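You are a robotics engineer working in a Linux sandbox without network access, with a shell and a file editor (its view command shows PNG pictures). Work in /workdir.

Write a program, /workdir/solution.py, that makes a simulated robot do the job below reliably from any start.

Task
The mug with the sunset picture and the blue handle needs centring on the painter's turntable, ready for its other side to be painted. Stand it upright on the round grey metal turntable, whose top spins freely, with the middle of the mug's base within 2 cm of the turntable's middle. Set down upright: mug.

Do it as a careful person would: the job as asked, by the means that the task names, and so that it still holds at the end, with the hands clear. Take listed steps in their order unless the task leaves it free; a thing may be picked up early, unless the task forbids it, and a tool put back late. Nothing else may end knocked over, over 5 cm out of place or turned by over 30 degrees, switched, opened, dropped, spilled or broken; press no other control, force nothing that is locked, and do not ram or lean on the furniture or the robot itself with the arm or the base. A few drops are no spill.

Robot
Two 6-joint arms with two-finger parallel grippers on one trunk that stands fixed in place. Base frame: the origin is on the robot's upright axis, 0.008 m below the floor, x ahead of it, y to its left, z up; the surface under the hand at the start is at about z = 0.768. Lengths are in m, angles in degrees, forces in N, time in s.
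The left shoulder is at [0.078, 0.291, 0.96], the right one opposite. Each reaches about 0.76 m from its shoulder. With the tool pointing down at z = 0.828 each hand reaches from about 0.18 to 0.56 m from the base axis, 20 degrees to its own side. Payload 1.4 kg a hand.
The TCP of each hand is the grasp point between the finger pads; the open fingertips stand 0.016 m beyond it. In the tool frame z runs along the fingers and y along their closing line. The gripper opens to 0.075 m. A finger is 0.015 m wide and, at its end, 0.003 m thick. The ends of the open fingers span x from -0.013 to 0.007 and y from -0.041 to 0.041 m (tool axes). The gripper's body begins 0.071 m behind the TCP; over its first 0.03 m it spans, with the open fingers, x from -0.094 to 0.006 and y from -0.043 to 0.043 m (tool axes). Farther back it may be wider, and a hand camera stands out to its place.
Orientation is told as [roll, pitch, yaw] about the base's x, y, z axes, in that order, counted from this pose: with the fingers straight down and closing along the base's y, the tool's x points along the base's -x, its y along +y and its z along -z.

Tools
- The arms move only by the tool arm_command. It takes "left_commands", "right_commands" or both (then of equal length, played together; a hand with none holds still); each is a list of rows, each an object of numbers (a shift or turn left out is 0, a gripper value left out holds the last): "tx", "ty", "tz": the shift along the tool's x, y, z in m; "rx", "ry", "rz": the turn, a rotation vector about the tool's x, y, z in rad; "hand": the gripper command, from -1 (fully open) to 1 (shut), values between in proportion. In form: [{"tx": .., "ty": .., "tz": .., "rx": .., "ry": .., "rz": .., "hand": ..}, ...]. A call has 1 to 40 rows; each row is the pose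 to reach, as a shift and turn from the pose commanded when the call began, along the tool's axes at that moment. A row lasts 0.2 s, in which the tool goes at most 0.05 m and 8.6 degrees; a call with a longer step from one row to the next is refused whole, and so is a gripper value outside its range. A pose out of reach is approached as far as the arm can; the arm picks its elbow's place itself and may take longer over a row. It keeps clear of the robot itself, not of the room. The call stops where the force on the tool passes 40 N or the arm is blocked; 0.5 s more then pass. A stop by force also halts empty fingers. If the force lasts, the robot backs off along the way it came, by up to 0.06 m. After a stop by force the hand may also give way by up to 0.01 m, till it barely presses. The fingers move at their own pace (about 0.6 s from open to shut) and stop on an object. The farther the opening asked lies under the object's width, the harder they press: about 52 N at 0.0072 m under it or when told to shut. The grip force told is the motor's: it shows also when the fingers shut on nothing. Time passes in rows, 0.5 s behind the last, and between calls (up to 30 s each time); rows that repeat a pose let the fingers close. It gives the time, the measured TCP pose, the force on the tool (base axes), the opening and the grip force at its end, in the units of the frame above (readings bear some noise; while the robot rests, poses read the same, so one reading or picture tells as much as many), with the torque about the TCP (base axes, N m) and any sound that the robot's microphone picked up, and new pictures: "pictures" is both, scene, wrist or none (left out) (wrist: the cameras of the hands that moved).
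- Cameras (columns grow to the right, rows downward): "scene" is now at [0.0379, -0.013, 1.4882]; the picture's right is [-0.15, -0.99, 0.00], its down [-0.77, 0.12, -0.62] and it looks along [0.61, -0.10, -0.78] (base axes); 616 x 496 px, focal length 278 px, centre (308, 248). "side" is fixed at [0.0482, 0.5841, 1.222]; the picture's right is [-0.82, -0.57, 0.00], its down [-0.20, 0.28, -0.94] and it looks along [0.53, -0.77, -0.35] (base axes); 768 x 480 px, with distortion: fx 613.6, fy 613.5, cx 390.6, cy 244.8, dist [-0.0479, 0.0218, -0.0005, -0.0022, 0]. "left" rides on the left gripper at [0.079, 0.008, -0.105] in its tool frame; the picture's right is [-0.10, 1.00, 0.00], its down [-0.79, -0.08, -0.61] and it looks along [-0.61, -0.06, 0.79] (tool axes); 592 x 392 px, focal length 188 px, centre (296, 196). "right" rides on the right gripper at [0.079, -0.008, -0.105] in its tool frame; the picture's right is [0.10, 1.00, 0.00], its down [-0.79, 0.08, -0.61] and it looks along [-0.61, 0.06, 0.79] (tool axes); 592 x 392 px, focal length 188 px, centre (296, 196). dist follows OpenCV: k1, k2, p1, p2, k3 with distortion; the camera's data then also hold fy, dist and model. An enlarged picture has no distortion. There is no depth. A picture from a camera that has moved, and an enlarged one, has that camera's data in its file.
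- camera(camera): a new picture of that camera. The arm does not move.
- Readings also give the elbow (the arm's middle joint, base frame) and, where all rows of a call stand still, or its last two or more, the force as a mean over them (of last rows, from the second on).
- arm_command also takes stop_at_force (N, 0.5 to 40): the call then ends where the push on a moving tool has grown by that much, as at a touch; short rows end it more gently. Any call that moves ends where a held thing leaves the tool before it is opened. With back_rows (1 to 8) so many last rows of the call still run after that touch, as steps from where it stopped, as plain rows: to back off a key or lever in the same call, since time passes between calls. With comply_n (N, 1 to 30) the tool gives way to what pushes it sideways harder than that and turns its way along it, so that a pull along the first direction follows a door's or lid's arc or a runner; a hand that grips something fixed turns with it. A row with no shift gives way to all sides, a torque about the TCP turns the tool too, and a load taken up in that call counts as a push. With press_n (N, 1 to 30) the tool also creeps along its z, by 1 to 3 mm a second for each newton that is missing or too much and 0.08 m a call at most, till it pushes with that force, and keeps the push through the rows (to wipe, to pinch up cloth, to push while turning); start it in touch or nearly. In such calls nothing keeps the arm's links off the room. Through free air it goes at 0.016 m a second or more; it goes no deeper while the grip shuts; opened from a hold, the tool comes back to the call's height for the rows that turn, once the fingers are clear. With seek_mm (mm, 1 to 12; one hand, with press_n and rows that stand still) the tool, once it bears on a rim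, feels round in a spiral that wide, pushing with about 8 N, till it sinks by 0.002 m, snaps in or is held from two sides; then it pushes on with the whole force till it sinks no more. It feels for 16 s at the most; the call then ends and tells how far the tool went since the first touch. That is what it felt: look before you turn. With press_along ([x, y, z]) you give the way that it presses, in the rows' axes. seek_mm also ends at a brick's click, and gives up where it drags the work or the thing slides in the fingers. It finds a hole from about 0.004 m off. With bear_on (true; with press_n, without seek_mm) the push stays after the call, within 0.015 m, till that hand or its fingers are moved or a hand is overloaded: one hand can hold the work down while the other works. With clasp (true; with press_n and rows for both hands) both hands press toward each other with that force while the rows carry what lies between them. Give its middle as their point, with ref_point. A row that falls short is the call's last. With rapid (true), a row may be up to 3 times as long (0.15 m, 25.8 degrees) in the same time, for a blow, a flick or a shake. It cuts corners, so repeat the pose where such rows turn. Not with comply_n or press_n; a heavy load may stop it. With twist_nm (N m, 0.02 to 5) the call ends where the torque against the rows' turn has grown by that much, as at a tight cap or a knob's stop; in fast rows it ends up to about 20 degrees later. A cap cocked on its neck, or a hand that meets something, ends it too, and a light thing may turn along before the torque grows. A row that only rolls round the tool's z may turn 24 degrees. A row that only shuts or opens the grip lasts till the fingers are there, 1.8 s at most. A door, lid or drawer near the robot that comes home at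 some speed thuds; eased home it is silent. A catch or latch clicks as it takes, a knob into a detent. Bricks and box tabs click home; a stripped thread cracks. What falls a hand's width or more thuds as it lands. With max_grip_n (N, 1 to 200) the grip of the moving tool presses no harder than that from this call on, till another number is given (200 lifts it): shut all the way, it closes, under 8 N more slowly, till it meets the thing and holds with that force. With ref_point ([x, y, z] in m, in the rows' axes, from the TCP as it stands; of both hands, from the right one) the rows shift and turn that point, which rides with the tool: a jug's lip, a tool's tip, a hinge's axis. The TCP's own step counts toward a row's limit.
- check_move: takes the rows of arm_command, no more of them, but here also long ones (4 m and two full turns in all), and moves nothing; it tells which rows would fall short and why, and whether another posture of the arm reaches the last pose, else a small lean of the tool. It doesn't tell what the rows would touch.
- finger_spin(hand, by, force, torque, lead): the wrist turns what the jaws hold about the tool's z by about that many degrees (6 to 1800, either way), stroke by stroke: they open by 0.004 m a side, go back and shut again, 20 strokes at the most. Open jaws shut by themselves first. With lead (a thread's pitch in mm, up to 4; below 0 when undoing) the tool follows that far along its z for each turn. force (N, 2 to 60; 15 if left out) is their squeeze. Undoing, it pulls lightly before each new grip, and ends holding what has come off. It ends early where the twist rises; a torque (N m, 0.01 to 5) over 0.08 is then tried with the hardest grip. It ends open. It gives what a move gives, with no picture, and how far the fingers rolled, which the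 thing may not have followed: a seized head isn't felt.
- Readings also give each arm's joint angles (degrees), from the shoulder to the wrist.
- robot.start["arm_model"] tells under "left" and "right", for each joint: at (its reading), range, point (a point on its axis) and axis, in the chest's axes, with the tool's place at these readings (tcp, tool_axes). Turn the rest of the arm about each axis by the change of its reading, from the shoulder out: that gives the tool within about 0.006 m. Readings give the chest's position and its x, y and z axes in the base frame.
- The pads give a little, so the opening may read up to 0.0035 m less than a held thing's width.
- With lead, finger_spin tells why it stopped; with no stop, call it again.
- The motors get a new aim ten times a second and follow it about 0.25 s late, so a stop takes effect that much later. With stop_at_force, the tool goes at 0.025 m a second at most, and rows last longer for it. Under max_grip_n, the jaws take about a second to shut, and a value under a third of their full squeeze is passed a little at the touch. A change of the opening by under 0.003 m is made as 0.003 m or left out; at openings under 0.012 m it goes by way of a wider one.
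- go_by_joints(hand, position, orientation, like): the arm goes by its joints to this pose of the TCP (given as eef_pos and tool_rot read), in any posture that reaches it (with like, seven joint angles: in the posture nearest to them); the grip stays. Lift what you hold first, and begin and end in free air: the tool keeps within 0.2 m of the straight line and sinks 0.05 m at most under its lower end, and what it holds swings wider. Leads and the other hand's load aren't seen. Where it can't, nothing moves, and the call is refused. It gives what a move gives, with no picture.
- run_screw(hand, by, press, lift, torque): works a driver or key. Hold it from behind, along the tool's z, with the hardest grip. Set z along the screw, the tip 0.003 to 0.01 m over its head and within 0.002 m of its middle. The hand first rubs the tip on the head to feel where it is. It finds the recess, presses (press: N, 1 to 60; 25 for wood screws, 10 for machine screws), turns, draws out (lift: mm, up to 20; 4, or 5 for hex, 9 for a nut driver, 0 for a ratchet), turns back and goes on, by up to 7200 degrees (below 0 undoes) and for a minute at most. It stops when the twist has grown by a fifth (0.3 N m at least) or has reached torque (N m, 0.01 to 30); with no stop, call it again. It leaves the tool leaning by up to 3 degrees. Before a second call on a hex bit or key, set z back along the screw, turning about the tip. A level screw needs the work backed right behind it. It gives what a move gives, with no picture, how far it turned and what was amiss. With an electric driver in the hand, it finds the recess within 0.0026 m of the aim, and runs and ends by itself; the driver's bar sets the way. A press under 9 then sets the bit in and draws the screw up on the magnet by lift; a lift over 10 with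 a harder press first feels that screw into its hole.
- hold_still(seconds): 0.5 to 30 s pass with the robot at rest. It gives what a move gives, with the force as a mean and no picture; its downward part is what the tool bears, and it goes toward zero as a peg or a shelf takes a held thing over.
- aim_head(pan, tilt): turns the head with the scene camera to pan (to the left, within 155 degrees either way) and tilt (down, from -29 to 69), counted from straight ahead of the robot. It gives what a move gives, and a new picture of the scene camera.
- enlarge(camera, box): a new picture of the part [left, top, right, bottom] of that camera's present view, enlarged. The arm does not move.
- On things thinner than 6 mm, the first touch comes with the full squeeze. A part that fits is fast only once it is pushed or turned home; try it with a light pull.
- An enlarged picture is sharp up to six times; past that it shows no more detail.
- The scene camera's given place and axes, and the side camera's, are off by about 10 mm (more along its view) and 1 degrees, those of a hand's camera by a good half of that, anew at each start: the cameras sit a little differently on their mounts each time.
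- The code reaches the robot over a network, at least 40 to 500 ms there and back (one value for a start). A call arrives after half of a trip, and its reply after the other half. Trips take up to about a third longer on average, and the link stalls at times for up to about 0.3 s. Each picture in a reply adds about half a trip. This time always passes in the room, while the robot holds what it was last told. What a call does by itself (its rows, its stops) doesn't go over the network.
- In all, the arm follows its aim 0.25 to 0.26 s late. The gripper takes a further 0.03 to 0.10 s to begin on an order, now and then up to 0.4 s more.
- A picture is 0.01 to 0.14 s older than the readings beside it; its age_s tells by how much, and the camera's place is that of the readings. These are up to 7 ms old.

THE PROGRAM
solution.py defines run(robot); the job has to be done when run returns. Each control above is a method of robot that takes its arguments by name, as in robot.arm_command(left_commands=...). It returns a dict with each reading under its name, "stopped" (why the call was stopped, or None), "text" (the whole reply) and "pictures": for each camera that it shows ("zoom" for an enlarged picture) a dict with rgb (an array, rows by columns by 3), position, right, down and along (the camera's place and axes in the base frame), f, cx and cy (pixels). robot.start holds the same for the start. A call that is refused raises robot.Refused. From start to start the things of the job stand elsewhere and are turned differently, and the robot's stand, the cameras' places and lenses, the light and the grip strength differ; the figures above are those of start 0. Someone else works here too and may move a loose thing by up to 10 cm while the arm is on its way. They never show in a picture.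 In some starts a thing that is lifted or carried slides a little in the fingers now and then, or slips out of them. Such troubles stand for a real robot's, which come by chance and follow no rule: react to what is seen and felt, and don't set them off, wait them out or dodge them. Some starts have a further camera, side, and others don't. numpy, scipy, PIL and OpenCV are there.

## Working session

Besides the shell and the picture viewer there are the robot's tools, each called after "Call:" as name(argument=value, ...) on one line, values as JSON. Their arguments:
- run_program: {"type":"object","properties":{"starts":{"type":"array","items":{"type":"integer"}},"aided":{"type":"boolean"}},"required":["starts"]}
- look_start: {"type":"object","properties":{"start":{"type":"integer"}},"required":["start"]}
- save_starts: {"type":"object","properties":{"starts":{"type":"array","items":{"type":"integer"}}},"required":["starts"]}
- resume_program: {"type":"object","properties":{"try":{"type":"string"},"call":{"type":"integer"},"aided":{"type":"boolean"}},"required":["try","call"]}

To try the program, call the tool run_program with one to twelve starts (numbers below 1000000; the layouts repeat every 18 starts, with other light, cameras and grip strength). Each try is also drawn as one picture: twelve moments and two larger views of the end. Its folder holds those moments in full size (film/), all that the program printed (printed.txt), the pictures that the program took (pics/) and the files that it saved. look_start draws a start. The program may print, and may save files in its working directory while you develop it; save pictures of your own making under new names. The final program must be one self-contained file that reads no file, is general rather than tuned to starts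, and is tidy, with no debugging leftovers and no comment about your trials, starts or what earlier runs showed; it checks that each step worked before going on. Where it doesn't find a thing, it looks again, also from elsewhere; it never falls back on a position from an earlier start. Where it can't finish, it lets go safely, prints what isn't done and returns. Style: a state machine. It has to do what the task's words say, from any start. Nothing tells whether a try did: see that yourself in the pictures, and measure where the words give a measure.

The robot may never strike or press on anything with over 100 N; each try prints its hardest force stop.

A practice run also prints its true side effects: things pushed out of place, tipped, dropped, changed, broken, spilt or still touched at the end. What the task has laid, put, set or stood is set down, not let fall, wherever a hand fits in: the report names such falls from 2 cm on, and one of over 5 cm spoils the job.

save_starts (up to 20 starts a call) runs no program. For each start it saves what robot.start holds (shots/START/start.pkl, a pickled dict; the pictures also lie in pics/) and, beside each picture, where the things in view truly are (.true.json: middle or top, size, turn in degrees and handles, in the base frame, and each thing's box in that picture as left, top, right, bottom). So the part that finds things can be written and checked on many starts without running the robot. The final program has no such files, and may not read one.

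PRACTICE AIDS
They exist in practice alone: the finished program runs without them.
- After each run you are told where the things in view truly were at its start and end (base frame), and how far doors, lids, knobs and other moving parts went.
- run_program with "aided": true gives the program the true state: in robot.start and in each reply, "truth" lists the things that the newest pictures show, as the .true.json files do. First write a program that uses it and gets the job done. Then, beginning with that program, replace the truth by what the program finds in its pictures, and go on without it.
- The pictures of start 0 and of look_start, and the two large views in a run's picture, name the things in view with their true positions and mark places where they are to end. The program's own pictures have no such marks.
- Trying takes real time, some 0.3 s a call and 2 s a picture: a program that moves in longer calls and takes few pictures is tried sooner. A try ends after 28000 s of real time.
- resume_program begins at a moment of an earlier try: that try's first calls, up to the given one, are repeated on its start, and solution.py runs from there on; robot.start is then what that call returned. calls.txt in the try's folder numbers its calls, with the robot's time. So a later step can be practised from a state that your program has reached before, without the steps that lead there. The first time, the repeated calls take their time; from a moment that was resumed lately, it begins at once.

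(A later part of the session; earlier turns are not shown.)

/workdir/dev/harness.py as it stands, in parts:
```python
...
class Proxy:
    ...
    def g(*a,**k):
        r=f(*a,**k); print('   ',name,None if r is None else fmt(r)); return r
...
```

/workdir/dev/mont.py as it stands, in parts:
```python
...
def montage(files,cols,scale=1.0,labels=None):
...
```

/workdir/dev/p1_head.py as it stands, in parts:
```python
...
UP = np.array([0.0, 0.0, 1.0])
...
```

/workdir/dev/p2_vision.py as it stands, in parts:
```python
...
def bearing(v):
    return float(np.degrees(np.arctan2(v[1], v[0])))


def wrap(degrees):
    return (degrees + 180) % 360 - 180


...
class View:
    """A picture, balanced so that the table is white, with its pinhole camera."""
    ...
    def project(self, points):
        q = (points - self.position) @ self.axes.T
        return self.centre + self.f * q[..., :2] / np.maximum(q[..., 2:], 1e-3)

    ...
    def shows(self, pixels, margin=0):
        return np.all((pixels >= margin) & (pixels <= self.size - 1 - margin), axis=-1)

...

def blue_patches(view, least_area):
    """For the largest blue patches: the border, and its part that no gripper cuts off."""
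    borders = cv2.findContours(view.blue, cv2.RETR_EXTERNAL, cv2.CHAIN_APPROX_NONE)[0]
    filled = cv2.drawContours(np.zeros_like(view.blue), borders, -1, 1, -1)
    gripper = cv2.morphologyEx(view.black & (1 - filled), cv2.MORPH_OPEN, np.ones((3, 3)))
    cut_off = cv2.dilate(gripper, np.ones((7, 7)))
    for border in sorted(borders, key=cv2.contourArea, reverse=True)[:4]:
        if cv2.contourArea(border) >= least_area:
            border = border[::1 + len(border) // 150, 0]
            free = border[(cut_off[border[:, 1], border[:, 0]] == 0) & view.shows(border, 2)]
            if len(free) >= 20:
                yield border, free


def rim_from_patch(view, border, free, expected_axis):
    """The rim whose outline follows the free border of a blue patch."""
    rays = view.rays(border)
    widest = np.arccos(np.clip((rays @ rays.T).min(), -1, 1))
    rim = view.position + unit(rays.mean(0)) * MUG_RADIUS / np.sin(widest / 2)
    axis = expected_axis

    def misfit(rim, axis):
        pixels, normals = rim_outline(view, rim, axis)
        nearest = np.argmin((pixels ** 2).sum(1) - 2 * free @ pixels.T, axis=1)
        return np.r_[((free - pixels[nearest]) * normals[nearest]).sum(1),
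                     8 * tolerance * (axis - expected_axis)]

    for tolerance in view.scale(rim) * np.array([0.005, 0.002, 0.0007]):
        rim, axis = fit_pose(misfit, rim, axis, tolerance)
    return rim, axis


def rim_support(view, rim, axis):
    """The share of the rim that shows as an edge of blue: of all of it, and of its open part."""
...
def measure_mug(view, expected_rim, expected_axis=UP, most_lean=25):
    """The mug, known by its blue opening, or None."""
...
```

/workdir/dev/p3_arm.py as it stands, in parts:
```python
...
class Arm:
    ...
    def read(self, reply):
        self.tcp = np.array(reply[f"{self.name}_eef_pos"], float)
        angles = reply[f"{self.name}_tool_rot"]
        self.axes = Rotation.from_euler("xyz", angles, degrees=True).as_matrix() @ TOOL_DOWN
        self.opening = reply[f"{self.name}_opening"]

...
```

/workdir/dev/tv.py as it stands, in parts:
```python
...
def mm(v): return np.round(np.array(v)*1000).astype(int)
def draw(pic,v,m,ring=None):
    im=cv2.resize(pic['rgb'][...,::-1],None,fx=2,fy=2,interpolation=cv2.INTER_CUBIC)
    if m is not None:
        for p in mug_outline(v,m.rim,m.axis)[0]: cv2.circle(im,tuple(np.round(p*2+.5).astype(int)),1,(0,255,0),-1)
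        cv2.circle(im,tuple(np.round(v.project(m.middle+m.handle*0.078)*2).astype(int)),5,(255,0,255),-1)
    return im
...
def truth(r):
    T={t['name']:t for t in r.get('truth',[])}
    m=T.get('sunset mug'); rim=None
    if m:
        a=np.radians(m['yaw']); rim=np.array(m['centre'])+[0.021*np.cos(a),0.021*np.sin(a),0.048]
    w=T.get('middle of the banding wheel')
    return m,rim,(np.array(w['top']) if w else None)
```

```bash
cd /workdir && cat dev/p3_arm.py
```

```text
# ---------------------------------------------------------------- the robot

class Interrupted(Exception):
    """A move ended before its last row, or the mug is no longer in the fingers."""


def tool_axes(heading, lean):
    """The tool with its closing line level, leaning from straight down toward heading."""
    return Rotation.from_euler("yz", [-lean, heading], degrees=True).as_matrix() @ TOOL_DOWN


class Arm:
    """One arm. Its joints are soft, so the pose that it is told leads the pose that is wanted."""

    def __init__(self, robot, name):
        self.robot, self.name = robot, name
        self.outward = 1 if name == "left" else -1
        model = robot.start["arm_model"][name]
        joints = np.array(model["point"])
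        tool = np.array(model["tool_axes"])
        self.pivot = robot.start["chest position"] + np.r_[joints[0, :2], joints[1, 2]]
        self.shoulder_out = apart(joints[0], joints[1])
        self.upper = np.linalg.norm(joints[3] - joints[1])
        self.fore = np.linalg.norm(joints[4] - joints[3])
        yaw_axis = np.array(model["axis"][5])
        knuckle = joints[5] + ((joints[4] - joints[5]) @ yaw_axis) * yaw_axis
        self.palm = np.linalg.norm(knuckle - joints[4])
        self.knuckle = tool @ (knuckle - model["tcp"])

        self.loaded = False
        self.head_offset = np.zeros(3)      # from the head camera's places to this arm's readings
        self.mount_errors = []
        self.read(robot.start)
        self.forget_aim()
        if name in robot.start["pictures"]:
            self.corrected(robot.start["pictures"][name])

    def read(self, reply):
        self.tcp = np.array(reply[f"{self.name}_eef_pos"], float)
        angles = reply[f"{self.name}_tool_rot"]
        self.axes = Rotation.from_euler("xyz", angles, degrees=True).as_matrix() @ TOOL_DOWN
        self.opening = reply[f"{self.name}_opening"]

    def forget_aim(self):
        self.aim = self.tcp, self.axes
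        self.lead, self.lead_turn = np.zeros(3), np.zeros(3)

    @property
    def pinches_wall(self):
        return WALL_OPENINGS[0] < self.opening < WALL_OPENINGS[1]

    def shoulder_and_wrist(self, tcp, axes):
        knuckle = tcp + axes @ self.knuckle
        out = unit(level(knuckle - self.pivot))
        hinge = np.cross(UP, out)
        return (self.pivot + self.shoulder_out * out,
                knuckle - self.palm * across(hinge, axes[:, 2])[0])

    def reaches(self, tcp, axes, spare=0.01):
        shoulder, wrist = self.shoulder_and_wrist(tcp, axes)
        return 0.15 < np.linalg.norm(wrist - shoulder) < self.upper + self.fore - spare

    def within_reach(self, tcp, axes, spare):
        """The place drawn level toward the shoulder till the arm reaches it."""
        back = unit(level(self.pivot - tcp))
        places = (tcp + d * back for d in np.arange(0, 0.15, 0.002))
        return next((place for place in places if self.reaches(place, axes, spare)), tcp)

    def sag(self, tcp, axes):
        """About how far the mug's weight shifts and turns the tool."""
        shoulder, wrist = self.shoulder_and_wrist(tcp, axes)
        hinge = np.cross(UP, unit(level(wrist - shoulder)))
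        span = np.linalg.norm(wrist - shoulder)
        rise = np.arccos(min(1, (self.upper ** 2 + span ** 2 - self.fore ** 2)
                             / (2 * self.upper * span)))
        elbow = shoulder + self.upper * turn(-rise * hinge) @ unit(wrist - shoulder)
        levers = tcp - np.array([shoulder, elbow, wrist])
        angles = SAG * (np.cross(levers, -UP) @ hinge)
        return angles @ np.cross(hinge, levers), angles.sum() * hinge

    def command(self, rows):
        reply = self.robot.arm_command(**{f"{self.name}_commands": rows})
        self.read(reply)
        return reply["stopped"]

    def move(self, tcp, axes, step=0.03):
        """Go in a straight line, by step metres a row, easing in and out."""
        place, turned = tcp + self.lead, self.lead_turn
        if self.loaded:
            shift, bend = self.sag(tcp, axes)
            place, turned = place - shift, turned - bend
        axes = turn(turned) @ axes
        place = self.within_reach(place, axes, 0.002)
        from_place, from_axes = self.aim
        shift, swing = from_axes.T @ (place - from_place), turn_vector(from_axes.T @ axes)
        count = max(np.linalg.norm(shift) / step, np.linalg.norm(swing) / (3.5 * step))
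        done = np.linspace(0, 1, int(np.clip(np.ceil(count), 1, 40)) + 1)[1:]
        done -= 0.3 * np.sin(2 * np.pi * done) / (2 * np.pi)
        names = ("tx", "ty", "tz", "rx", "ry", "rz")
        stopped = self.command([dict(zip(names, (k * np.r_[shift, swing]).tolist())) for k in done])
        self.aim = place, axes
        if stopped:
            self.forget_aim()
            raise Interrupted(stopped)
        if self.loaded and not self.pinches_wall:
            raise Interrupted("the mug has left the fingers")

    def settle(self, tcp, axes, step=0.02, within=0.003, tries=3):
        """Go there, and then take up what the readings show to be missing."""
        self.move(tcp, axes, step)
        for _ in range(tries):
            missing, unturned = tcp - self.tcp, turn_vector(axes @ self.axes.T)
            if np.linalg.norm(missing) < within and np.linalg.norm(unturned) < 10 * within:
                break
            self.lead = limited(self.lead + 0.8 * missing, 0.04)
            self.lead_turn = limited(self.lead_turn + 0.8 * unturned, 0.1)
            self.move(tcp, axes, 0.006)
        return float(np.linalg.norm(tcp - self.tcp))

    def relax(self, tcp, axes):
        """Go there slowly while ceasing to bear any load, so that nothing springs on release."""
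        self.loaded = False
        self.lead, self.lead_turn = np.zeros(3), np.zeros(3)
        self.move(tcp, axes, 0.004)

    def grip(self, *openings):
        self.command([{"hand": float(np.clip(1 - 2 * o / FULL_OPENING, -1, 1))} for o in openings])

    def rise(self, height):
        self.move(self.tcp + height * UP, self.axes, 0.015)

    def park(self, wide=False):
        """Out of the head camera's way, high over the table's near edge."""
        place = np.array([0.25, self.outward * (0.55 if wide else 0.44), TABLE_Z + 0.26])
        if np.linalg.norm(self.tcp - place) > 0.03:
            self.lead, self.lead_turn = np.zeros(3), np.zeros(3)
            if self.tcp[2] < TABLE_Z + 0.2:
                self.rise(TABLE_Z + 0.22 - self.tcp[2])
            self.move(place, TOOL_DOWN)
            if np.linalg.norm(self.tcp - place) > 0.012:
                self.forget_aim()
                self.move(place, TOOL_DOWN)

    def corrected(self, picture):
        """The view of the hand camera, from where the fingertips show that it really sits."""
        view = View(picture)
        if self.opening > 0.9 * FULL_OPENING:
            error = mount_error(view, self.tcp, self.axes, self.opening)
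            if error is not None:
                self.mount_errors.append(error)
        if self.mount_errors:
            view.position += self.axes @ np.median(self.mount_errors, axis=0)
        return view

    def look(self):
        reply = self.robot.arm_command(**{f"{self.name}_commands": [{"tz": 0.0}]}, pictures="wrist")
        self.read(reply)
        return self.corrected(reply["pictures"][self.name])


class Eye:
    """A camera that finds things in its whole view and measures them in enlargements."""

    def __init__(self, robot, camera):
        self.robot, self.camera = robot, camera
        self.view = None

    def look(self):
        self.view = View(self.robot.camera(camera=self.camera)["pictures"][self.camera])

    def close_up(self, point, radius):
        size = self.view.size
        half = np.clip(radius * self.view.scale(point) / size[1], 1 / 12, 1 / 2) * size
        middle = np.clip(self.view.project(point), half, size - half)
        box = [int(round(edge)) for edge in np.r_[middle - half, middle + half]]
        return View(self.robot.enlarge(camera=self.camera, box=box)["pictures"]["zoom"])

    def find_wheel(self):
        for place in wheel_candidates(self.view, TABLE_Z):
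            top = measure_wheel(self.close_up(place, 0.13), place)
            if top is not None:
                return top
        return None

    def find_mug(self):
        for place in mug_candidates(self.view, TABLE_Z):
            mug = measure_mug(self.close_up(place - 0.04 * UP, 0.115), place)
            if mug is not None:
                return mug
        return None


class Head(Eye):
    def __init__(self, robot):
        super().__init__(robot, "scene")

    def aim(self, pan, tilt):
        self.view = View(self.robot.aim_head(pan=pan, tilt=tilt)["pictures"]["scene"])

    def close_up(self, point, radius):
        if not self.view.shows(self.view.project(point), radius * self.view.scale(point)):
            way = point - self.view.position
            self.aim(bearing(way), min(angle_between(way, UP) - 90, 68))
        return super().close_up(point, radius)


# ---------------------------------------------------------------- planning

@dataclass
class Pinch:
    """A way of taking the mug's wall."""
    arm: Arm
    lean: float
    side: int           # 1: the wall on the hand's left, -1: on its right
    swing: float        # the tool's heading, from straight out of the shoulder

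    @property
    def cost(self):
        return self.lean + 0.4 * abs(self.swing) + 25 * (self.side != self.arm.outward)

    def pose(self, rim):
        """The TCP and the tool's axes for an upright mug with its opening there."""
        aside = np.degrees(np.arctan2(PINCH_RADIUS, apart(rim, self.arm.pivot)))
        heading = bearing(rim - self.arm.pivot) + self.side * aside + self.swing
        axes = tool_axes(heading, self.lean)
        return (rim + self.side * PINCH_RADIUS * axes[:, 1] + PINCH_AHEAD * towards(heading)
                - PINCH_DEPTH * UP), axes

    def reaches(self, rim):
        return self.arm.reaches(*self.pose(rim + JUST_ABOVE * UP))

    def clears_handle(self, mug):
        wall = self.side * self.pose(mug.rim)[1][:, 1]
        return angle_between(wall, mug.handle) >= HANDLE_CLEARANCE


def lean_needed(arm, base):
    """The least lean with which the arm handles a mug that stands there."""
    leans = range(LEAST_LEAN, MOST_LEAN + 1, 2)
    rim = base + MUG_HEIGHT * UP
    return next((a for a in leans if Pinch(arm, a, arm.outward, 0).reaches(rim)), np.inf)


def best_pinch(arm, mug, goal, most_lean):
    """The easiest pinch with which the arm takes the mug from where it stands to goal, or None."""
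    least = lean_needed(arm, goal)
    if least > most_lean:
        return None
    options = [Pinch(arm, lean, side, swing) for lean in range(least, most_lean + 1, 2)
               for side in (1, -1) for swing in range(-48, 49, 6)]
    return next((pinch for pinch in sorted(options, key=lambda p: p.cost)
                 if pinch.clears_handle(mug) and pinch.reaches(mug.rim)), None)
```

```bash
cd /workdir && cat dev/p4_job.py; cat dev/build.sh dev/harness.py
```

```text
# ---------------------------------------------------------------- the job

class Job:
    """The state machine: each state is a method that returns the next state, or None at the end.

    Places are kept as the head camera sees them; an arm's head_offset turns them into its readings.
    """

    def __init__(self, robot):
        self.robot = robot
        self.head = Head(robot)
        self.arms = [Arm(robot, "left"), Arm(robot, "right")]
        self.mug = None         # as last seen standing
        self.wheel = None       # the middle of the turntable's top
        self.spot = None        # where the mug is to go, if not onto the turntable
        self.pinch = None
        self.pinch_pose = None
        self.in_hand = None     # the held mug, from the TCP in the tool's axes
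        self.rounds = 0
        self.set_downs = 0
        self.mishaps = 0
        self.trouble = ""

    def run(self):
        state = self.survey
        while state is not None:
            try:
                state = state()
            except (Interrupted, self.robot.Refused) as mishap:
                print(f"{state.__name__} was interrupted: {mishap}")
                self.mishaps += 1
                self.trouble = f"the moves keep being interrupted ({mishap})"
                state = self.recover if self.mishaps < MOST_ROUNDS else self.give_up

    # ---- states

    def survey(self):
        """With both hands clear, find the mug and the turntable."""
        self.mug = self.wheel = self.spot = None
        for eye in self.vantage_points():
            if self.wheel is None:
                self.wheel = eye.find_wheel()
            if self.mug is None:
                self.mug = eye.find_mug()
            if self.mug is not None and self.wheel is not None:
                return self.inspect if self.mug_on_wheel else self.plan
        missing = "the turntable" if self.wheel is None else "an upright sunset mug"
        return self.fail(f"{missing} could not be found")

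    def inspect(self):
        """Measure the mug against the turntable in one picture, once both have had time to rest."""
        self.robot.hold_still(seconds=2)
        mug = self.look_at_goal(self.mug)
        if mug is not None:
            self.mug = mug
        off = self.off_goal(self.mug)
        allowed = WELL_CENTRED if self.rounds < MOST_ROUNDS // 2 else CENTRED
        if off < allowed and self.mug_on_wheel and angle_between(self.mug.axis, UP) < 8:
            print(f"Done: the mug stands on the turntable, {1000 * off:.0f} mm from its middle.")
            return None
        return self.plan

    def plan(self):
        """Choose the hand, and whether the mug goes to the turntable at once."""
        self.rounds += 1
        if self.rounds > MOST_ROUNDS:
            return self.fail("too many attempts have failed")
        needs = {arm: lean_needed(arm, self.wheel + arm.head_offset) for arm in self.arms}
        placer = min(needs, key=needs.get)
        if needs[placer] > MOST_LEAN:
            return self.fail("the turntable is out of reach")
        self.pinch = self.easiest_pinch(max(EASY_LEAN, needs[placer]))
        if self.pinch is None and not self.mug_on_wheel:
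            self.spot = self.handover_spot(placer)
        self.pinch = self.pinch or self.easiest_pinch(MOST_LEAN)
        if self.pinch is None:
            return self.fail("the mug is out of reach")
        self.arm = self.pinch.arm
        return self.approach

    def approach(self):
        """Follow the mug with the hand camera till it is at rest just under the fingers."""
        arm = self.arm
        if arm.opening < 0.95 * FULL_OPENING:
            arm.grip(FULL_OPENING)
        most_lean = min(max(self.pinch.lean, EASY_LEAN) + 6, MOST_LEAN)
        rim = self.mug.rim + arm.head_offset
        tcp, axes = self.pinch.pose(rim)
        height, from_head = FAR_ABOVE, None
        for _ in range(8):
            arm.move(arm.within_reach(tcp + height * UP, axes, 0.008), axes)
            seen = measure_mug(arm.look(), rim)
            if seen is None:
                break
            # The mug stands upright, so its seeming lean is the error of the wrist's readings.
            skew = np.cross(seen.axis, UP)
            before, rim = rim, arm.tcp + turn(skew) @ (seen.rim - arm.tcp)
            at_rest = np.linalg.norm(rim - before) < 0.006
            if at_rest and from_head is not None:
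                arm.head_offset = rim - from_head.rim
            ready = at_rest and height == JUST_ABOVE
            if not ready:
                from_head = measure_mug(self.head.close_up(rim - 0.04 * UP, 0.125), rim)
            self.mug = Mug(rim - arm.head_offset, UP, (from_head or self.mug).handle)
            if not (ready and self.pinch_still_serves()):
                ready = False
                self.pinch = self.pinch_for(arm, most_lean)
                if self.pinch is None:
                    break
            tcp, axes = self.pinch.pose(rim)
            ahead = np.cross(axes[:, 1], UP)
            axes = turn(-(skew @ ahead) * ahead) @ axes
            if ready:
                self.pinch_pose = tcp, axes
                return self.straddle
            height = JUST_ABOVE if apart(tcp, arm.tcp) < 0.05 else FAR_ABOVE
        return self.survey

    def straddle(self):
        """Lower the fingers to either side of the wall, and see that the mug is still there."""
        arm = self.arm
        tcp, axes = self.pinch_pose
        arm.grip(STRADDLE)
        arm.settle(tcp + (JUST_ABOVE - 0.01) * UP, axes, tries=1)
        if not self.mug_has_moved():
            arm.move(tcp, axes, 0.008)
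            if not self.mug_has_moved() and arm.settle(tcp, axes, tries=2) < 0.009:
                return self.close
        return self.withdraw

    def close(self):
        arm = self.arm
        arm.grip(0, 0)
        if not arm.pinches_wall:
            return self.release
        self.note_in_hand(self.mug)
        self.set_downs = 0
        return self.lift

    def lift(self):
        """Raise the mug a little and see how it hangs."""
        self.arm.loaded = True
        stood = self.held.base
        self.bring(stood + CARRY_GAP * UP, within=0.008)
        mug = self.look_at_held()
        if mug is not None and apart(mug.base, stood) > 0.05:
            return self.put_back
        return self.carry

    def carry(self):
        """Climb to the goal's height short of the turntable, then go over it."""
        self.pinch.swing = 0
        base, over = self.held.base, self.goal + CARRY_GAP * UP
        if over[2] > base[2] + 0.01:
            short = over - limited(level(over - base), WHEEL_BERTH)
            self.bring(short, within=0.007)
            self.look_at_held()
            if self.held.base[2] < over[2] - 0.01:
                self.bring(short, within=0.007)
            if self.held.base[2] < self.goal[2] + 0.012:
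                return self.put_back
        self.bring(over, within=0.008)
        return self.align

    def align(self):
        """Hold the mug upright, close over the goal, as the head camera sees both."""
        for _ in range(5):
            mug = self.look_at_goal(self.held)
            if mug is not None:
                self.note_in_hand(mug)
            held = self.held
            if (apart(held.base, self.goal) < 0.005 and angle_between(held.axis, UP) < 4
                    and held.base[2] < self.goal[2] + HOVER_GAP + 0.006):
                break
            gap = HOVER_GAP if apart(held.base, self.goal) < 0.04 else CARRY_GAP
            self.bring(self.goal + gap * UP, step=0.01)
        if apart(self.held.base, self.goal) > MUG_RADIUS and self.spot is None:
            return self.put_back
        return self.set_down

    def set_down(self):
        """Lower the mug till it stands, and look at it there before letting go."""
        arm = self.arm
        self.set_downs += 1
        self.bring(self.goal + TOUCH_GAP * UP, step=0.005, tries=1)
        arm.relax(*self.carrying_pose(self.goal - 0.003 * UP))
        if not arm.pinches_wall:
            return self.release
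        mug = self.look_at_goal(self.held)
        if mug is None or self.set_downs >= 3:
            return self.release
        self.note_in_hand(mug)
        stands = mug.base[2] < self.goal[2] + 0.012
        if stands and (self.spot is not None or self.off_goal(mug) < 0.009):
            return self.release
        arm.loaded = True
        self.bring(level(mug.base) + (self.goal[2] + HOVER_GAP) * UP, step=0.01, within=0.006)
        return self.align

    def put_back(self):
        self.spot = self.mug.base
        over = level(self.spot) + max(self.held.base[2], self.spot[2] + HOVER_GAP) * UP
        self.bring(over, within=0.008)
        return self.align

    def release(self):
        arm = self.arm
        arm.loaded, self.in_hand = False, None
        arm.grip(min(arm.opening + 0.005, STRADDLE), STRADDLE)
        if arm.opening < STRADDLE - 0.01:
            arm.grip(STRADDLE, STRADDLE)
        return self.withdraw

    def withdraw(self):
        """Draw the fingers straight up out of the mug."""
        self.arm.settle(self.arm.tcp + JUST_ABOVE * UP, self.arm.axes, 0.012, within=0.01, tries=2)
        return self.survey

    def recover(self):
        """After a stop: put the mug back if it is still held, else begin afresh."""
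        if self.in_hand is not None and self.arm.pinches_wall:
            return self.put_back if self.arm.loaded else self.release
        return self.release if self.arm.opening < STRADDLE - 0.01 else self.survey

    def give_up(self):
        arm = self.arm
        try:
            if self.in_hand is not None and arm.pinches_wall:
                self.bring(level(self.mug.base) + self.held.base[2] * UP, tries=0)
                arm.relax(*self.carrying_pose(self.mug.base))
                self.release()
                self.withdraw()
            arm.park()
        except (Interrupted, self.robot.Refused) as mishap:
            print(f"The hand could not be cleared: {mishap}")
        print(f"Not done: the mug is not centred on the turntable, as {self.trouble}.")
        return None

    def fail(self, trouble):
        self.trouble = trouble
        return self.give_up

    # ---- looking

    def vantage_points(self):
        """Yield cameras with fresh views: the head at several aims, then the hands' cameras."""
        for number, (pan, tilt) in enumerate(HEAD_AIMS):
            for arm in self.arms:
                arm.park(wide=number > 0)
            self.head.aim(pan, tilt)
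            yield self.head
        for arm in self.arms:
            eye = Eye(self.robot, arm.name)
            for heading in (10, -50):
                arm.move(np.array([0.36, arm.outward * 0.2, TABLE_Z + 0.28]),
                         tool_axes(arm.outward * heading, 10))
                eye.look()
                yield eye
            arm.park()

    def mug_has_moved(self):
        mug = measure_mug(self.head.close_up(self.mug.middle, 0.14), self.mug.rim)
        return mug is not None and apart(mug.rim, self.mug.rim) > 0.009

    def look_at_held(self):
        held = self.held
        mug = measure_mug(self.head.close_up(held.middle, 0.115), held.rim, held.axis, 45)
        if mug is not None:
            self.note_in_hand(mug)
        return mug

    def look_at_goal(self, expected):
        """Measure the mug near its goal, and the turntable anew in the same picture."""
        view = self.head.close_up(self.goal + 0.05 * UP, 0.13)
        if self.spot is None:
            top = measure_wheel(view, self.wheel)
            if top is None:
                self.head.look()
                top = self.head.find_wheel()
            if top is not None:
                self.wheel = top
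        return measure_mug(view, expected.rim, expected.axis, 45)

    @property
    def goal(self):
        return self.wheel if self.spot is None else self.spot

    @property
    def mug_on_wheel(self):
        base = self.mug.base
        return apart(base, self.wheel) < WHEEL_RADIUS and abs(base[2] - self.wheel[2]) < 0.03

    def off_goal(self, mug):
        """How far from the goal the mug's base is, given that it stands at the goal's height."""
        sight = mug.base - self.head.view.position
        return apart(mug.base + sight * (self.goal[2] - mug.base[2]) / sight[2], self.goal)

    # ---- choosing

    def pinch_for(self, arm, most_lean):
        mug = replace(self.mug, rim=self.mug.rim + arm.head_offset)
        return best_pinch(arm, mug, self.goal + arm.head_offset, most_lean)

    def easiest_pinch(self, most_lean):
        pinches = filter(None, (self.pinch_for(arm, most_lean) for arm in self.arms))
        return min(pinches, key=lambda pinch: pinch.cost, default=None)

    def pinch_still_serves(self):
        return self.pinch.lean >= lean_needed(self.arm, self.goal + self.arm.head_offset)

    def handover_spot(self, placer):
        """A bare place of the table that both hands reach with ease, or None."""
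        def effort(spot):
            stretch = max(apart(spot, arm.pivot) for arm in self.arms)
            return max(stretch, 0.54) + 0.2 * apart(spot, self.mug.base)

        self.head.look()
        now = apart(self.mug.base, placer.pivot)
        return min((spot for spot in free_spots(self.head.view, self.mug)
                    if apart(spot, self.wheel) > WHEEL_BERTH + 0.01
                    and apart(spot, placer.pivot) < now - 0.04), key=effort, default=None)

    # ---- the mug in the hand

    def note_in_hand(self, mug):
        arm = self.arm
        parts = (mug.rim + arm.head_offset - arm.tcp, mug.axis, mug.handle)
        self.in_hand = Mug(*(arm.axes.T @ part for part in parts))

    @property
    def held(self):
        arm, mug = self.arm, self.in_hand
        return Mug(arm.tcp + arm.axes @ mug.rim - arm.head_offset,
                   arm.axes @ mug.axis, arm.axes @ mug.handle)

    def carrying_pose(self, base):
        """The tool's pose that has the held mug's base there, as upright as the reach allows."""
        base = base + self.arm.head_offset
        plain = self.pinch.pose(base + MUG_HEIGHT * UP)[1]
        righting = np.cross(plain @ self.in_hand.axis, UP)
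        for share in np.linspace(1, 0, 11):
            axes = turn(share * righting) @ plain
            tcp = base - axes @ self.in_hand.base
            if self.arm.reaches(tcp, axes, 0.006):
                break
        return tcp, axes

    def bring(self, base, **how):
        self.arm.settle(*self.carrying_pose(base), **how)


def run(robot):
    Job(robot).run()
cd /workdir; cat dev/p1_head.py dev/p2_vision.py dev/p3_arm.py dev/p4_job.py "$@" > solution.py; python3 -c "import solution"


# ======== development harness
import pickle, sys, time
class Proxy:
    def __init__(s, robot):
        s._r=robot; s.start=robot.start; s.Refused=robot.Refused; s.log=[('start','start',{},robot.start)]; s.job=None; s.n=0
    def __getattr__(s, name):
        f=getattr(s._r,name)
        def call(**kw):
            fr=sys._getframe(1); st=[]
            while fr and fr.f_code.co_name!='run': st.append(fr.f_code.co_name); fr=fr.f_back
            rep=f(**kw); s.n+=1; tag=st[-1] if st else ''
            s.log.append((tag,name,kw,rep))
            T={t['name']:t for t in rep.get('truth',[])}; m=T.get('sunset mug'); w=T.get('middle of the banding wheel'); tr=''
            if m:
                a=np.radians(m['yaw']); c=np.array(m['centre'])+[0.021*np.cos(a),0.021*np.sin(a),-0.048]
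                tr=' | mug %s y%d t%d'%(_mm(c),m['yaw'],m['tilt'])
            if w: tr+=' w%d'%w['yaw']
            if name=='arm_command':
                h='left' if 'left_commands' in kw else 'right'
                extra=[l for l in rep['text'].split('\n') if 'sound' in l or 'heard' in l]
                print('#%d %s/%s %s t%.0f %s %s o%.1f'%(s.n,tag,st[1] if len(st)>2 else st[0],h[0],rep['t'],_mm(rep[h+'_eef_pos']),np.round(rep[h+'_tool_rot']).astype(int),1000*rep[h+'_opening'])+tr,rep['stopped'] or '',*extra)
            return rep
        return call
def _mm(v): return str(np.round(np.array(v)*1000).astype(int).tolist()).replace(',','')
def _wrap(name,fmt):
    f=globals()[name]
    def g(*a,**k):
        r=f(*a,**k); print('   ',name,None if r is None else fmt(r)); return r
    globals()[name]=g
_wrap('measure_mug',lambda m:'base %s lean %s h%d'%(_mm(m.base),np.round(np.degrees(m.axis[:2]),1),bearing(m.handle)))
_wrap('measure_wheel',_mm)
_wrap('best_pinch',lambda p:(p.arm.name,p.lean,p.side,p.swing))
def run(robot):
    p=Proxy(robot)
    out=sys.stdout; sys.stdout=open('trace.txt','w')
    try:
        job=Job(p); p.job=job
        if 'EXTRA' in globals(): EXTRA(job)
        job.run()
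    finally:
        sys.stdout.close(); sys.stdout=out
        pickle.dump(p.log,open('log.pkl','wb'))
        seq=[]
        for e in p.log[1:]:
            if not seq or seq[-1]!=e[0]: seq.append(e[0])
        print(' '.join(seq))
        print(''.join(l for l in open('trace.txt') if l[0] not in '# '))
```

```bash
cd /workdir && cat dev/tv.py dev/t2.py dev/t3.py dev/mont.py; ls dev; cat dev/extra_side.py
```

```text
import pickle,sys,time,glob
sys.path.insert(0,'/workdir/dev')
from mont import montage
exec(open('/workdir/dev/p1_head.py').read()+open('/workdir/dev/p2_vision.py').read())
np.set_printoptions(precision=1,suppress=True,linewidth=170)
def mm(v): return np.round(np.array(v)*1000).astype(int)
def draw(pic,v,m,ring=None):
    im=cv2.resize(pic['rgb'][...,::-1],None,fx=2,fy=2,interpolation=cv2.INTER_CUBIC)
    if m is not None:
        for p in mug_outline(v,m.rim,m.axis)[0]: cv2.circle(im,tuple(np.round(p*2+.5).astype(int)),1,(0,255,0),-1)
        cv2.circle(im,tuple(np.round(v.project(m.middle+m.handle*0.078)*2).astype(int)),5,(255,0,255),-1)
    return im
def crop(im,c,h=300):
    return cv2.getRectSubPix(im,(2*h,2*h),(float(c[0]*2),float(c[1]*2)))
def truth(r):
    T={t['name']:t for t in r.get('truth',[])}
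    m=T.get('sunset mug'); rim=None
    if m:
        a=np.radians(m['yaw']); rim=np.array(m['centre'])+[0.021*np.cos(a),0.021*np.sin(a),0.048]
    w=T.get('middle of the banding wheel')
    return m,rim,(np.array(w['top']) if w else None)
exec(open('/workdir/dev/tv.py').read())
ims=[]
for run in sorted(glob.glob('runs/00[35]*')):
    L=pickle.load(open(f'{run}/log.pkl','rb')); print(run); sh=None
    for tag,r in L:
        m,rim,top=truth(r)
        if tag=='start':
            R=Rotation.from_euler('xyz',r['left_tool_rot'],degrees=True).as_matrix()@np.diag([-1,1,-1]); sh=mount_error(View(r['pictures']['left']),np.array(r['left_eef_pos']),R,0.075)
        if tag=='head':
            v=View(r['pictures']['scene']); print(' cand',[mm(c-rim) for c in mug_candidates(v,TABLE_Z)],[mm(c-top) for c in wheel_candidates(v,TABLE_Z)])
        if tag in('zmug','zover','zend','far','near') and m:
            pic=r['pictures'].get('zoom') or r['pictures']['left']; v=View(pic); ex=''
            if tag[0]!='z':
                R=Rotation.from_euler('xyz',r['left_tool_rot'],degrees=True).as_matrix()@np.diag([-1,1,-1]); e=mount_error(v,np.array(r['left_eef_pos']),R,r['left_opening']); ex=None if e is None else mm(e-sh); v.position+=R@sh
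            elif tag!='zmug':
                w=measure_wheel(v,top); ex='wheel '+str(None if w is None else mm(w-top))
            t=time.process_time(); g=measure_mug(v,rim); t=time.process_time()-t
            print(' ',tag,'%.2fs'%t,None if g is None else '%s %s tilt %d h %d %s'%(mm(g.middle-rim+0.048*UP),np.degrees(g.axis[:2]),m['tilt'],wrap(bearing(g.handle)-m['yaw']-180),np.array(rim_support(v,g.rim,g.axis))),ex)
            if run[-2:] in('t0','14','11') and len(ims)<16: ims.append(crop(draw(pic,v,g),v.project(rim-0.04*UP)))
cv2.imwrite('dev/m1.png',montage(ims[:12],4,0.75))
exec(open('/workdir/dev/tv.py').read())
L=pickle.load(open('runs/006_start14/log.pkl','rb')); ims=[]
for i,(tag,name,kw,r) in enumerate(L[:32]):
    if 'right' in r['pictures']:
        R=Rotation.from_euler('xyz',r['right_tool_rot'],degrees=True).as_matrix()@np.diag([-1,1,-1]); v=View(r['pictures']['right'])
        e=mount_error(v,np.array(r['right_eef_pos']),R,0.075); print(i,e is not None and mm(e))
        last=draw(r['pictures']['right'],v,measure_mug(v,truth(r)[1]))
    if 'zoom' in r['pictures'] and i>20: ims.append(r['pictures']['zoom']['rgb'][...,::-1])
cv2.imwrite('dev/m1.png',montage([last[:500,250:870]]+ims[-2:],3,0.8))
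import cv2,numpy as np,sys
def montage(files,cols,scale=1.0,labels=None):
    ims=[cv2.imread(f) if isinstance(f,str) else f for f in files]
    ims=[cv2.resize(i,None,fx=scale,fy=scale,interpolation=cv2.INTER_AREA) for i in ims]
    h=max(i.shape[0] for i in ims);w=max(i.shape[1] for i in ims)
    rows=(len(ims)+cols-1)//cols
    M=np.zeros((rows*h,cols*w,3),np.uint8)
    for k,i in enumerate(ims):
        i=i.copy()
        cv2.putText(i,str(labels[k] if labels else k),(4,16),0,0.55,(0,0,255),2)
        M[k//cols*h:k//cols*h+i.shape[0],k%cols*w:k%cols*w+i.shape[1]]=i
    return M
if __name__=='__main__':
    out=sys.argv[1];cols=int(sys.argv[2]);sc=float(sys.argv[3])
    cv2.imwrite(out,montage(sys.argv[4:],cols,sc,[f[-32:] for f in sys.argv[4:]]))
aided1.py
aided2.py
base.py
build.sh
extra_side.py
geo.py
harness.py
m1.png
m2.png
m3.png
m4.png
mont.py
p1_head.py
p2_vision.py
p3_arm.py
p4_job.py
t1.py
t2.py
t3.py
tv.py
def EXTRA(job):
    lift=job.lift
    def shot():
        e=Eye(job.robot,'side'); e.look(); e.close_up(job.arm.tcp,0.06)
        return None
    job.lift=shot
```

```bash
cd /workdir && sh dev/build.sh dev/harness.py && cat > dev/t4.py <<'EOF'
exec(open('/workdir/dev/tv.py').read())
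L=pickle.load(open('runs/006_start14/log.pkl','rb')); ims=[]
for i in (8,11,14,17):
    tag,name,kw,r=L[i]
    pic=r['pictures']['right']; v=View(pic)
    m=measure_mug(v,truth(r)[1])
    im=draw(pic,v,m)
    ims.append(im[:560,250:950]); 
    if i in (8,17): ims.append(cv2.resize(np.dstack([v.blue*255,v.black*128,v.black*128]).astype(np.uint8),None,fx=2,fy=2)[:560,250:950])
    print(i, rim_support(v,m.rim,m.axis), mm(m.rim-truth(r)[1]))
cv2.imwrite('dev/m1.png',montage(ims,3,0.7))
EOF
python3 dev/t4.py
```

```text
8 (np.float64(0.7361111111111112), np.float64(0.7361111111111112)) [-14  -4  22]
11 (np.float64(0.6388888888888888), np.float64(0.6388888888888888)) [-19  -3  20]
14 (np.float64(0.6805555555555556), np.float64(0.6805555555555556)) [-25  -3  22]
17 (np.float64(0.7083333333333334), np.float64(0.7083333333333334)) [-28  -2  24]
```

View /workdir/dev/m1.png

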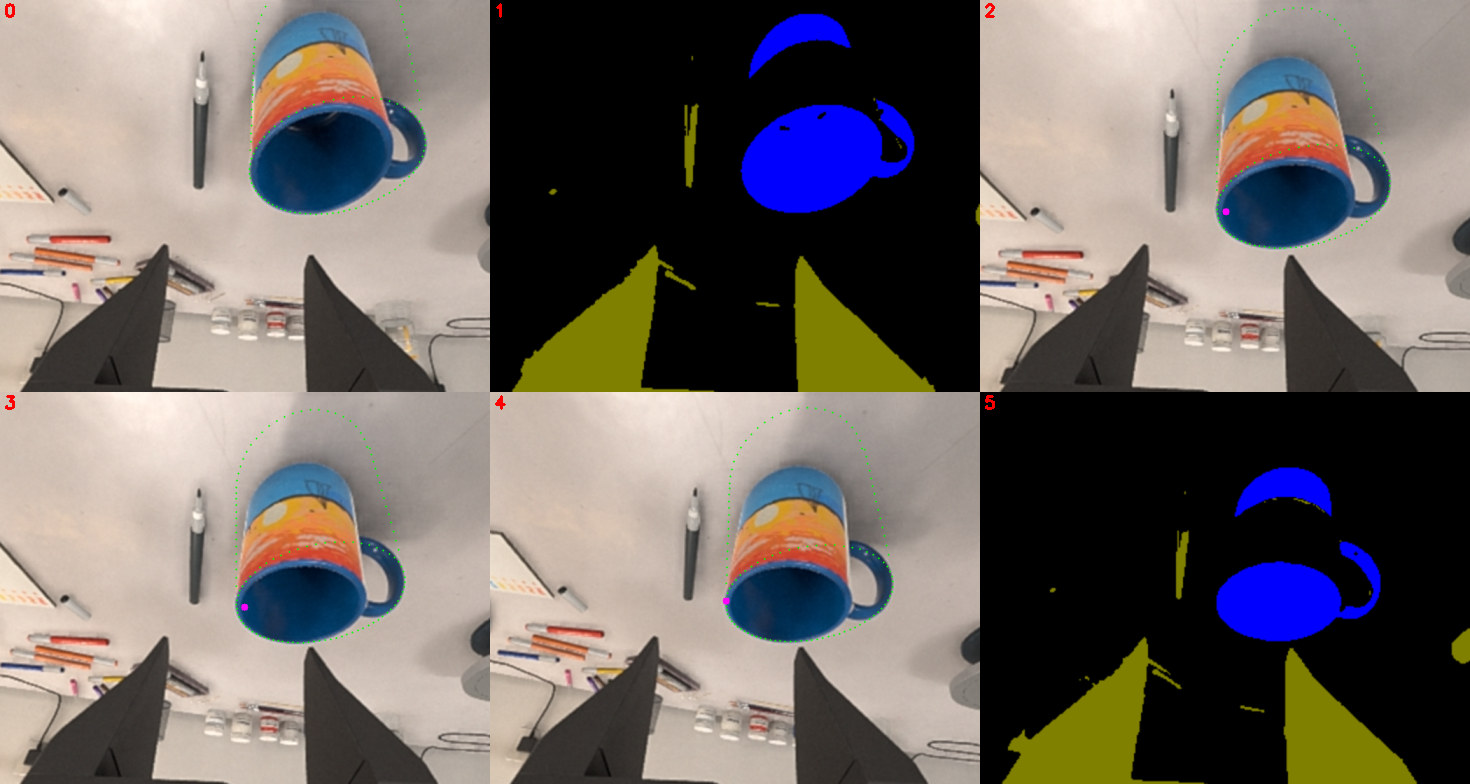

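```bash
cd /workdir && python3 - <<'EOF'
import re
s=open('dev/p2_vision.py').read()
old=s[s.index('def blue_patches'):s.index('def rim_from_patch')]
new='''def patch_borders(mask, least_area):
    """The borders of a mask's patches, the largest first."""
    borders = cv2.findContours(mask, cv2.RETR_EXTERNAL, cv2.CHAIN_APPROX_NONE)[0]
    return sorted((b for b in borders if cv2.contourArea(b) >= least_area),
                  key=cv2.contourArea, reverse=True)


def stout_part(patch):
    """A patch without its specks of gloss and its thin limbs, such as the mug's handle."""
    patch = cv2.morphologyEx(patch, cv2.MORPH_CLOSE, np.ones((3, 3)))
    _, labels, stats, _ = cv2.connectedComponentsWithStats(1 - patch, connectivity=4)
    patch = patch | (stats[:, cv2.CC_STAT_AREA] < 0.02 * patch.sum())[labels]
    depth = cv2.distanceTransform(patch, cv2.DIST_L2, 5)
    radius = 0.45 * depth.max()
    from_core = cv2.distanceTransform((depth <= radius).astype(np.uint8), cv2.DIST_L2, 5)
    return patch & (from_core <= radius + 1.5)


def blue_patches(view, least_area):
    """For the largest blue patches: the border, and its part that no gripper cuts off."""
    patches = patch_borders(view.blue, least_area)[:4]
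    filled = cv2.drawContours(np.zeros_like(view.blue), patches, -1, 1, -1)
    gripper = cv2.morphologyEx(view.black & (1 - filled), cv2.MORPH_OPEN, np.ones((3, 3)))
    cut_off = cv2.dilate(gripper, np.ones((7, 7)))
    for whole in patches:
        patch = view.blue & cv2.drawContours(np.zeros_like(view.blue), [whole], -1, 1, -1)
        for border in patch_borders(stout_part(patch), least_area)[:1] + [whole]:
            border = border[::1 + len(border) // 150, 0]
            free = border[(cut_off[border[:, 1], border[:, 0]] == 0) & view.shows(border, 2)]
            if len(free) >= 20:
                yield border, free


'''
s=s.replace(old,new)
open('dev/p2_vision.py','w').write(s)
EOF
python3 dev/t4.py
cat > dev/t5.py <<'EOF'
exec(open('/workdir/dev/tv.py').read())
import os
ims=[]
for run in sum((sorted(glob.glob('runs/'+a)) for a in sys.argv[1:]),[]):
    if not os.path.exists(f'{run}/log.pkl'): continue
    L=pickle.load(open(f'{run}/log.pkl','rb')); print(run)
    for i,(tag,name,kw,r) in enumerate(L):
        m,rim,top=truth(r)
        if m is None or tag=='start': continue
        for cam,pic in r['pictures'].items():
            if cam in('scene','side'): continue
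            v=View(pic)
            if not v.shows(v.project(rim),20): continue
            t=time.process_time(); g=measure_mug(v,rim,UP,45); t=time.process_time()-t
            print('  %3d %-9s %-5s %.2fs'%(i,tag,cam,t),None if g is None else '%s %s tilt %d h %d %s'%(mm(g.middle-rim+0.048*UP),np.degrees(g.axis[:2]),m['tilt'],wrap(bearing(g.handle)-m['yaw']-180),np.round(100*np.array(rim_support(v,g.rim,g.axis)))))
EOF
python3 dev/t5.py '006*' '007*'
```

```text
8 (np.float64(0.9722222222222222), np.float64(0.9722222222222222)) [4 0 2]
11 (np.float64(0.9722222222222222), np.float64(0.9722222222222222)) [4 0 2]
14 (np.float64(0.9722222222222222), np.float64(0.9722222222222222)) [5 0 1]
17 (np.float64(0.9861111111111112), np.float64(0.9861111111111112)) [5 0 2]
runs/006_start0
    5 survey    zoom  0.05s [11 11  3] [-0.3 -1.2] tilt 0 h 4 [100. 100.]
    7 approach  left  0.05s [ -3 -20  17] [-0.7  5. ] tilt 0 h 1 [100. 100.]
    8 approach  zoom  0.04s [12 11  2] [-0.4 -1.3] tilt 0 h 4 [ 99. 100.]
   10 approach  left  0.05s [ -6 -19  15] [-0.3  5.9] tilt 0 h -1 [100. 100.]
   14 straddle  zoom  0.05s [12 11  2] [-0.4 -1.3] tilt 0 h 4 [89. 98.]
   16 straddle  zoom  0.05s [12 11  2] [-0.4 -1.3] tilt 0 h 4 [ 71. 100.]
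   20 lift      zoom  0.05s [13 11  2] [-0.2  1.5] tilt 2 h 4 [ 76. 100.]
   22 carry     zoom  0.05s [11 12  3] [-0.9  0.4] tilt 1 h 1 [ 81. 100.]
   24 align     zoom  0.05s [ 8 13  7] [-1.   0.8] tilt 2 h 0 [82. 98.]
   27 align     zoom  0.05s [ 8 14  7] [-0.3  0.2] tilt 1 h 0 [ 82. 100.]
   31 set_down  zoom  0.05s [ 8 14  7] [-0.3 -0.1] tilt 1 h 0 [ 82. 100.]
   40 survey    zoom  0.04s [ 8 13  7] [-0.1 -0.6] tilt 0 h 4 [100. 100.]
runs/006_start14
    5 survey    zoom  0.05s [ 7 -7 -1] [ 0.4 -0.6] tilt 0 h -1 [100. 100.]
    8 approach  right 0.05s [4 0 2] [0.  0.1] tilt 0 h 2 [97. 97.]
    9 approach  zoom  0.05s [ 7 -7 -2] [ 0.4 -0.5] tilt 0 h -1 [100. 100.]
   11 approach  right 0.04s [4 0 2] [ 0.2 -0.4] tilt 0 h 3 [97. 97.]
   12 approach  zoom  0.06s [ 7 -7 -2] [ 0.3 -0.5] tilt 0 h -1 [ 94. 100.]
   14 approach  right 0.07s [5 0 1] [ 0.3 -0.3] tilt 0 h 0 [97. 97.]
   15 approach  zoom  0.05s [ 8 -7 -3] [ 0.3 -0.5] tilt 0 h -1 [ 92. 100.]
   17 approach  right 0.04s [5 0 2] [ 0.2 -0.2] tilt 0 h 3 [99. 99.]
   21 straddle  zoom  0.05s [ 8 -7 -3] [ 0.3 -0.6] tilt 0 h -1 [ 89. 100.]
   23 straddle  zoom  0.06s [ 8 -7 -3] [ 0.3 -0.6] tilt 0 h -1 [ 76. 100.]
   29 lift      zoom  0.05s [ 6 -6  1] [-1.3  8.4] tilt 9 h 2 [86. 98.]
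   31 align     zoom  0.04s [ 8 -5 -1] [-1.3  1.7] tilt 3 h 0 [ 94. 100.]
   34 align     zoom  0.04s [ 6 -5 -1] [-0.9  1.2] tilt 2 h -2 [ 94. 100.]
   38 set_down  zoom  0.06s [ 7 -6 -1] [ 0.4 -0.3] tilt 0 h 0 [ 94. 100.]
   45 survey    zoom  0.05s [ 7 -6  0] [ 0.5 -0.2] tilt 0 h 0 [100. 100.]
   47 approach  left  0.05s [ 9 -5 -3] [-1.9 -1.6] tilt 0 h -2 [100. 100.]
   48 approach  zoom  0.04s [ 6 -6  0] [ 0.5 -0.3] tilt 0 h 0 [100. 100.]
   50 approach  left  0.05s [ 7 -5 -3] [-1.5 -1.8] tilt 0 h -1 [100. 100.]
   54 straddle  zoom  0.05s [ 7 -6 -1] [ 0.3 -0.4] tilt 0 h 0 [88. 98.]
   56 straddle  zoom  0.10s [  36  -18 -103] [21.4 -2.3] tilt 0 h -8 [78. 90.]
   61 lift      zoom  0.05s [ 6 -5 -2] [0.7 0.7] tilt 1 h -2 [74. 98.]
   63 carry     zoom  0.06s [ 8 -5 -2] [0.  0.2] tilt 0 h -2 [ 78. 100.]
   66 align     zoom  0.05s [ 9 -5 -1] [-0.6  0.2] tilt 1 h 1 [81. 89.]
   69 align     zoom  0.06s [ 9 -5 -2] [0. 0.] tilt 1 h 1 [79. 93.]
   72 set_down  zoom  0.06s [ 9 -5 -1] [0.5 0.1] tilt 0 h 1 [79. 95.]
   82 survey    zoom  0.04s [ 8 -5  0] [0.8 0.2] tilt 0 h 1 [100. 100.]
  110 survey    left  0.05s [ 13  -6 -17] [ 1.9 -1.3] tilt 0 h -1 [54. 98.]
  116 survey    left  0.09s None
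  120 survey    zoom  0.10s None
  123 survey    right 0.05s [11  1 -2] [1.7 1. ] tilt 0 h -1 [100. 100.]
  126 survey    zoom  0.04s [ 8 -3  1] [0.6 0.6] tilt 0 h -1 [100. 100.]
  128 inspect   zoom  0.04s [ 9 -6 -2] [0.6 0.1] tilt 0 h 0 [100. 100.]
runs/006_start5
    5 survey    zoom  0.04s [ 3 -9 -7] [ 0.3 -0.3] tilt 0 h 2 [100. 100.]
    7 approach  left  0.04s [ 1 -7  6] [-2.4 -0.7] tilt 0 h -3 [100. 100.]
    8 approach  zoom  0.04s [ 4 -9 -8] [ 0.1 -0.2] tilt 0 h 2 [100. 100.]
   10 approach  left  0.04s [ 0 -8  7] [-2.2 -0.7] tilt 0 h -1 [100. 100.]
   14 straddle  zoom  0.05s [ 4 -9 -8] [ 0.2 -0.1] tilt 0 h 2 [81. 98.]
   16 straddle  zoom  0.07s [ 4 -9 -8] [ 0.2 -0.1] tilt 0 h 2 [64. 98.]
   21 lift      zoom  0.06s [  4 -10  -8] [0.6 0.5] tilt 1 h 0 [ 69. 100.]
   24 carry     zoom  0.06s [ 6 -9 -8] [-0.5  0.1] tilt 1 h 0 [72. 98.]
   26 align     zoom  0.05s [ 7 -9 -8] [-0.1  0.6] tilt 1 h 1 [76. 96.]
   30 align     zoom  0.05s [ 6 -9 -8] [-0.2  0.2] tilt 1 h 1 [76. 98.]
   33 set_down  zoom  0.06s [ 5 -9 -6] [0.5 0.2] tilt 0 h 1 [75. 98.]
   45 survey    zoom  0.05s [ 5 -9 -4] [0.6 0.2] tilt 0 h 1 [100. 100.]
   58 survey    zoom  0.05s [  4 -10  -6] [0.7 0.2] tilt 0 h 0 [100. 100.]
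   60 inspect   zoom  0.05s [  4 -10  -7] [0.6 0.2] tilt 0 h 0 [100. 100.]
runs/007_start1
    5 survey    zoom  0.05s [-6 -7 -7] [ 0.7 -0.9] tilt 0 h 1 [100. 100.]
    7 approach  left  0.04s [  9 -22  10] [-3.3  0.9] tilt 0 h -2 [100. 100.]
    8 approach  zoom  0.06s [-6 -8 -8] [ 0.7 -1.1] tilt 0 h 0 [74. 90.]
   10 approach  left  0.05s [ 11 -20   8] [-4.1  1.6] tilt 0 h -4 [100. 100.]
   11 approach  zoom  0.04s [-6 -8 -8] [ 0.7 -0.9] tilt 0 h 0 [100. 100.]
   13 approach  left  0.04s [  8 -16  10] [-3.7  0.7] tilt 0 h 0 [100. 100.]
   17 straddle  zoom  0.05s [-6 -8 -8] [ 0.6 -1.2] tilt 0 h 0 [ 88. 100.]
   19 straddle  zoom  0.05s [-5 -8 -9] [ 0.6 -1.1] tilt 0 h 0 [ 75. 100.]
   24 shot      zoom  0.13s [-112 -161  -79] [4.5 3.3] tilt 3 h 94 [31. 92.]
runs/007_start11
    5 survey    zoom  0.04s [-6 -6 -6] [0.8 0. ] tilt 0 h -1 [100. 100.]
    7 approach  left  0.04s [-1 -1 -5] [-1.7  1. ] tilt 0 h -5 [100. 100.]
    8 approach  zoom  0.04s [-6 -6 -6] [0.8 0. ] tilt 0 h 3 [100. 100.]
   10 approach  left  0.04s [-1  0 -5] [-1.5  0.6] tilt 0 h -1 [100. 100.]
   14 straddle  zoom  0.04s [-5 -6 -6] [ 0.7 -0. ] tilt 0 h -1 [ 90. 100.]
   16 straddle  zoom  0.05s [-5 -6 -6] [0.7 0. ] tilt 0 h -1 [ 72. 100.]
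   21 shot      zoom  0.05s [ 7 -1 -1] [-1.9  1.6] tilt 1 h 8 [85. 95.]
runs/007_start3
    5 survey    zoom  0.04s [ 0 15  0] [ 0.6 -0.9] tilt 0 h 3 [100. 100.]
    7 approach  left  0.04s [-11   2   6] [-1.9  1.4] tilt 0 h 0 [100. 100.]
    8 approach  zoom  0.05s [ 0 15  0] [ 0.7 -0.9] tilt 0 h -1 [100. 100.]
   10 approach  left  0.04s [-11   5   7] [-1.6 -0.3] tilt 0 h 3 [100. 100.]
   11 approach  zoom  0.04s [ 0 15 -1] [ 0.5 -0.7] tilt 0 h 0 [100. 100.]
   13 approach  left  0.06s [-10   5   6] [-1.9  1.2] tilt 0 h 9 [ 90. 100.]
   14 approach  zoom  0.05s [ 0 15 -1] [ 0.4 -0.7] tilt 0 h 0 [92. 99.]
   16 approach  left  0.04s [-10   6   6] [-1.7  0.9] tilt 0 h 0 [100. 100.]
   20 straddle  zoom  0.05s [ 0 15 -1] [ 0.4 -0.7] tilt 0 h 0 [ 78. 100.]
   22 straddle  zoom  0.06s [ 0 15 -1] [ 0.3 -0.7] tilt 0 h 0 [ 62. 100.]
   27 shot      zoom  0.06s [ 12 -12  -5] [-1.8  1.1] tilt 0 h -4 [75. 98.]
runs/007_start7
    5 survey    zoom  0.05s [  0 -13 -10] [0.8 0.7] tilt 0 h 1 [100. 100.]
    7 approach  left  0.05s [15 19 -8] [-0.9 -5.1] tilt 0 h -1 [100. 100.]
    8 approach  zoom  0.05s [  0 -13 -10] [0.7 0.8] tilt 0 h 1 [100. 100.]
   10 approach  left  0.04s [ 14  18 -10] [ 0.2 -6. ] tilt 0 h -3 [100. 100.]
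   14 straddle  zoom  0.05s [  0 -13 -10] [0.7 0.7] tilt 0 h 1 [ 82. 100.]
   16 straddle  zoom  0.05s [  0 -13 -10] [0.7 0.7] tilt 0 h 1 [68. 98.]
   21 shot      zoom  0.06s [1 2 2] [0.1 1.5] tilt 2 h -6 [ 61. 100.]
```

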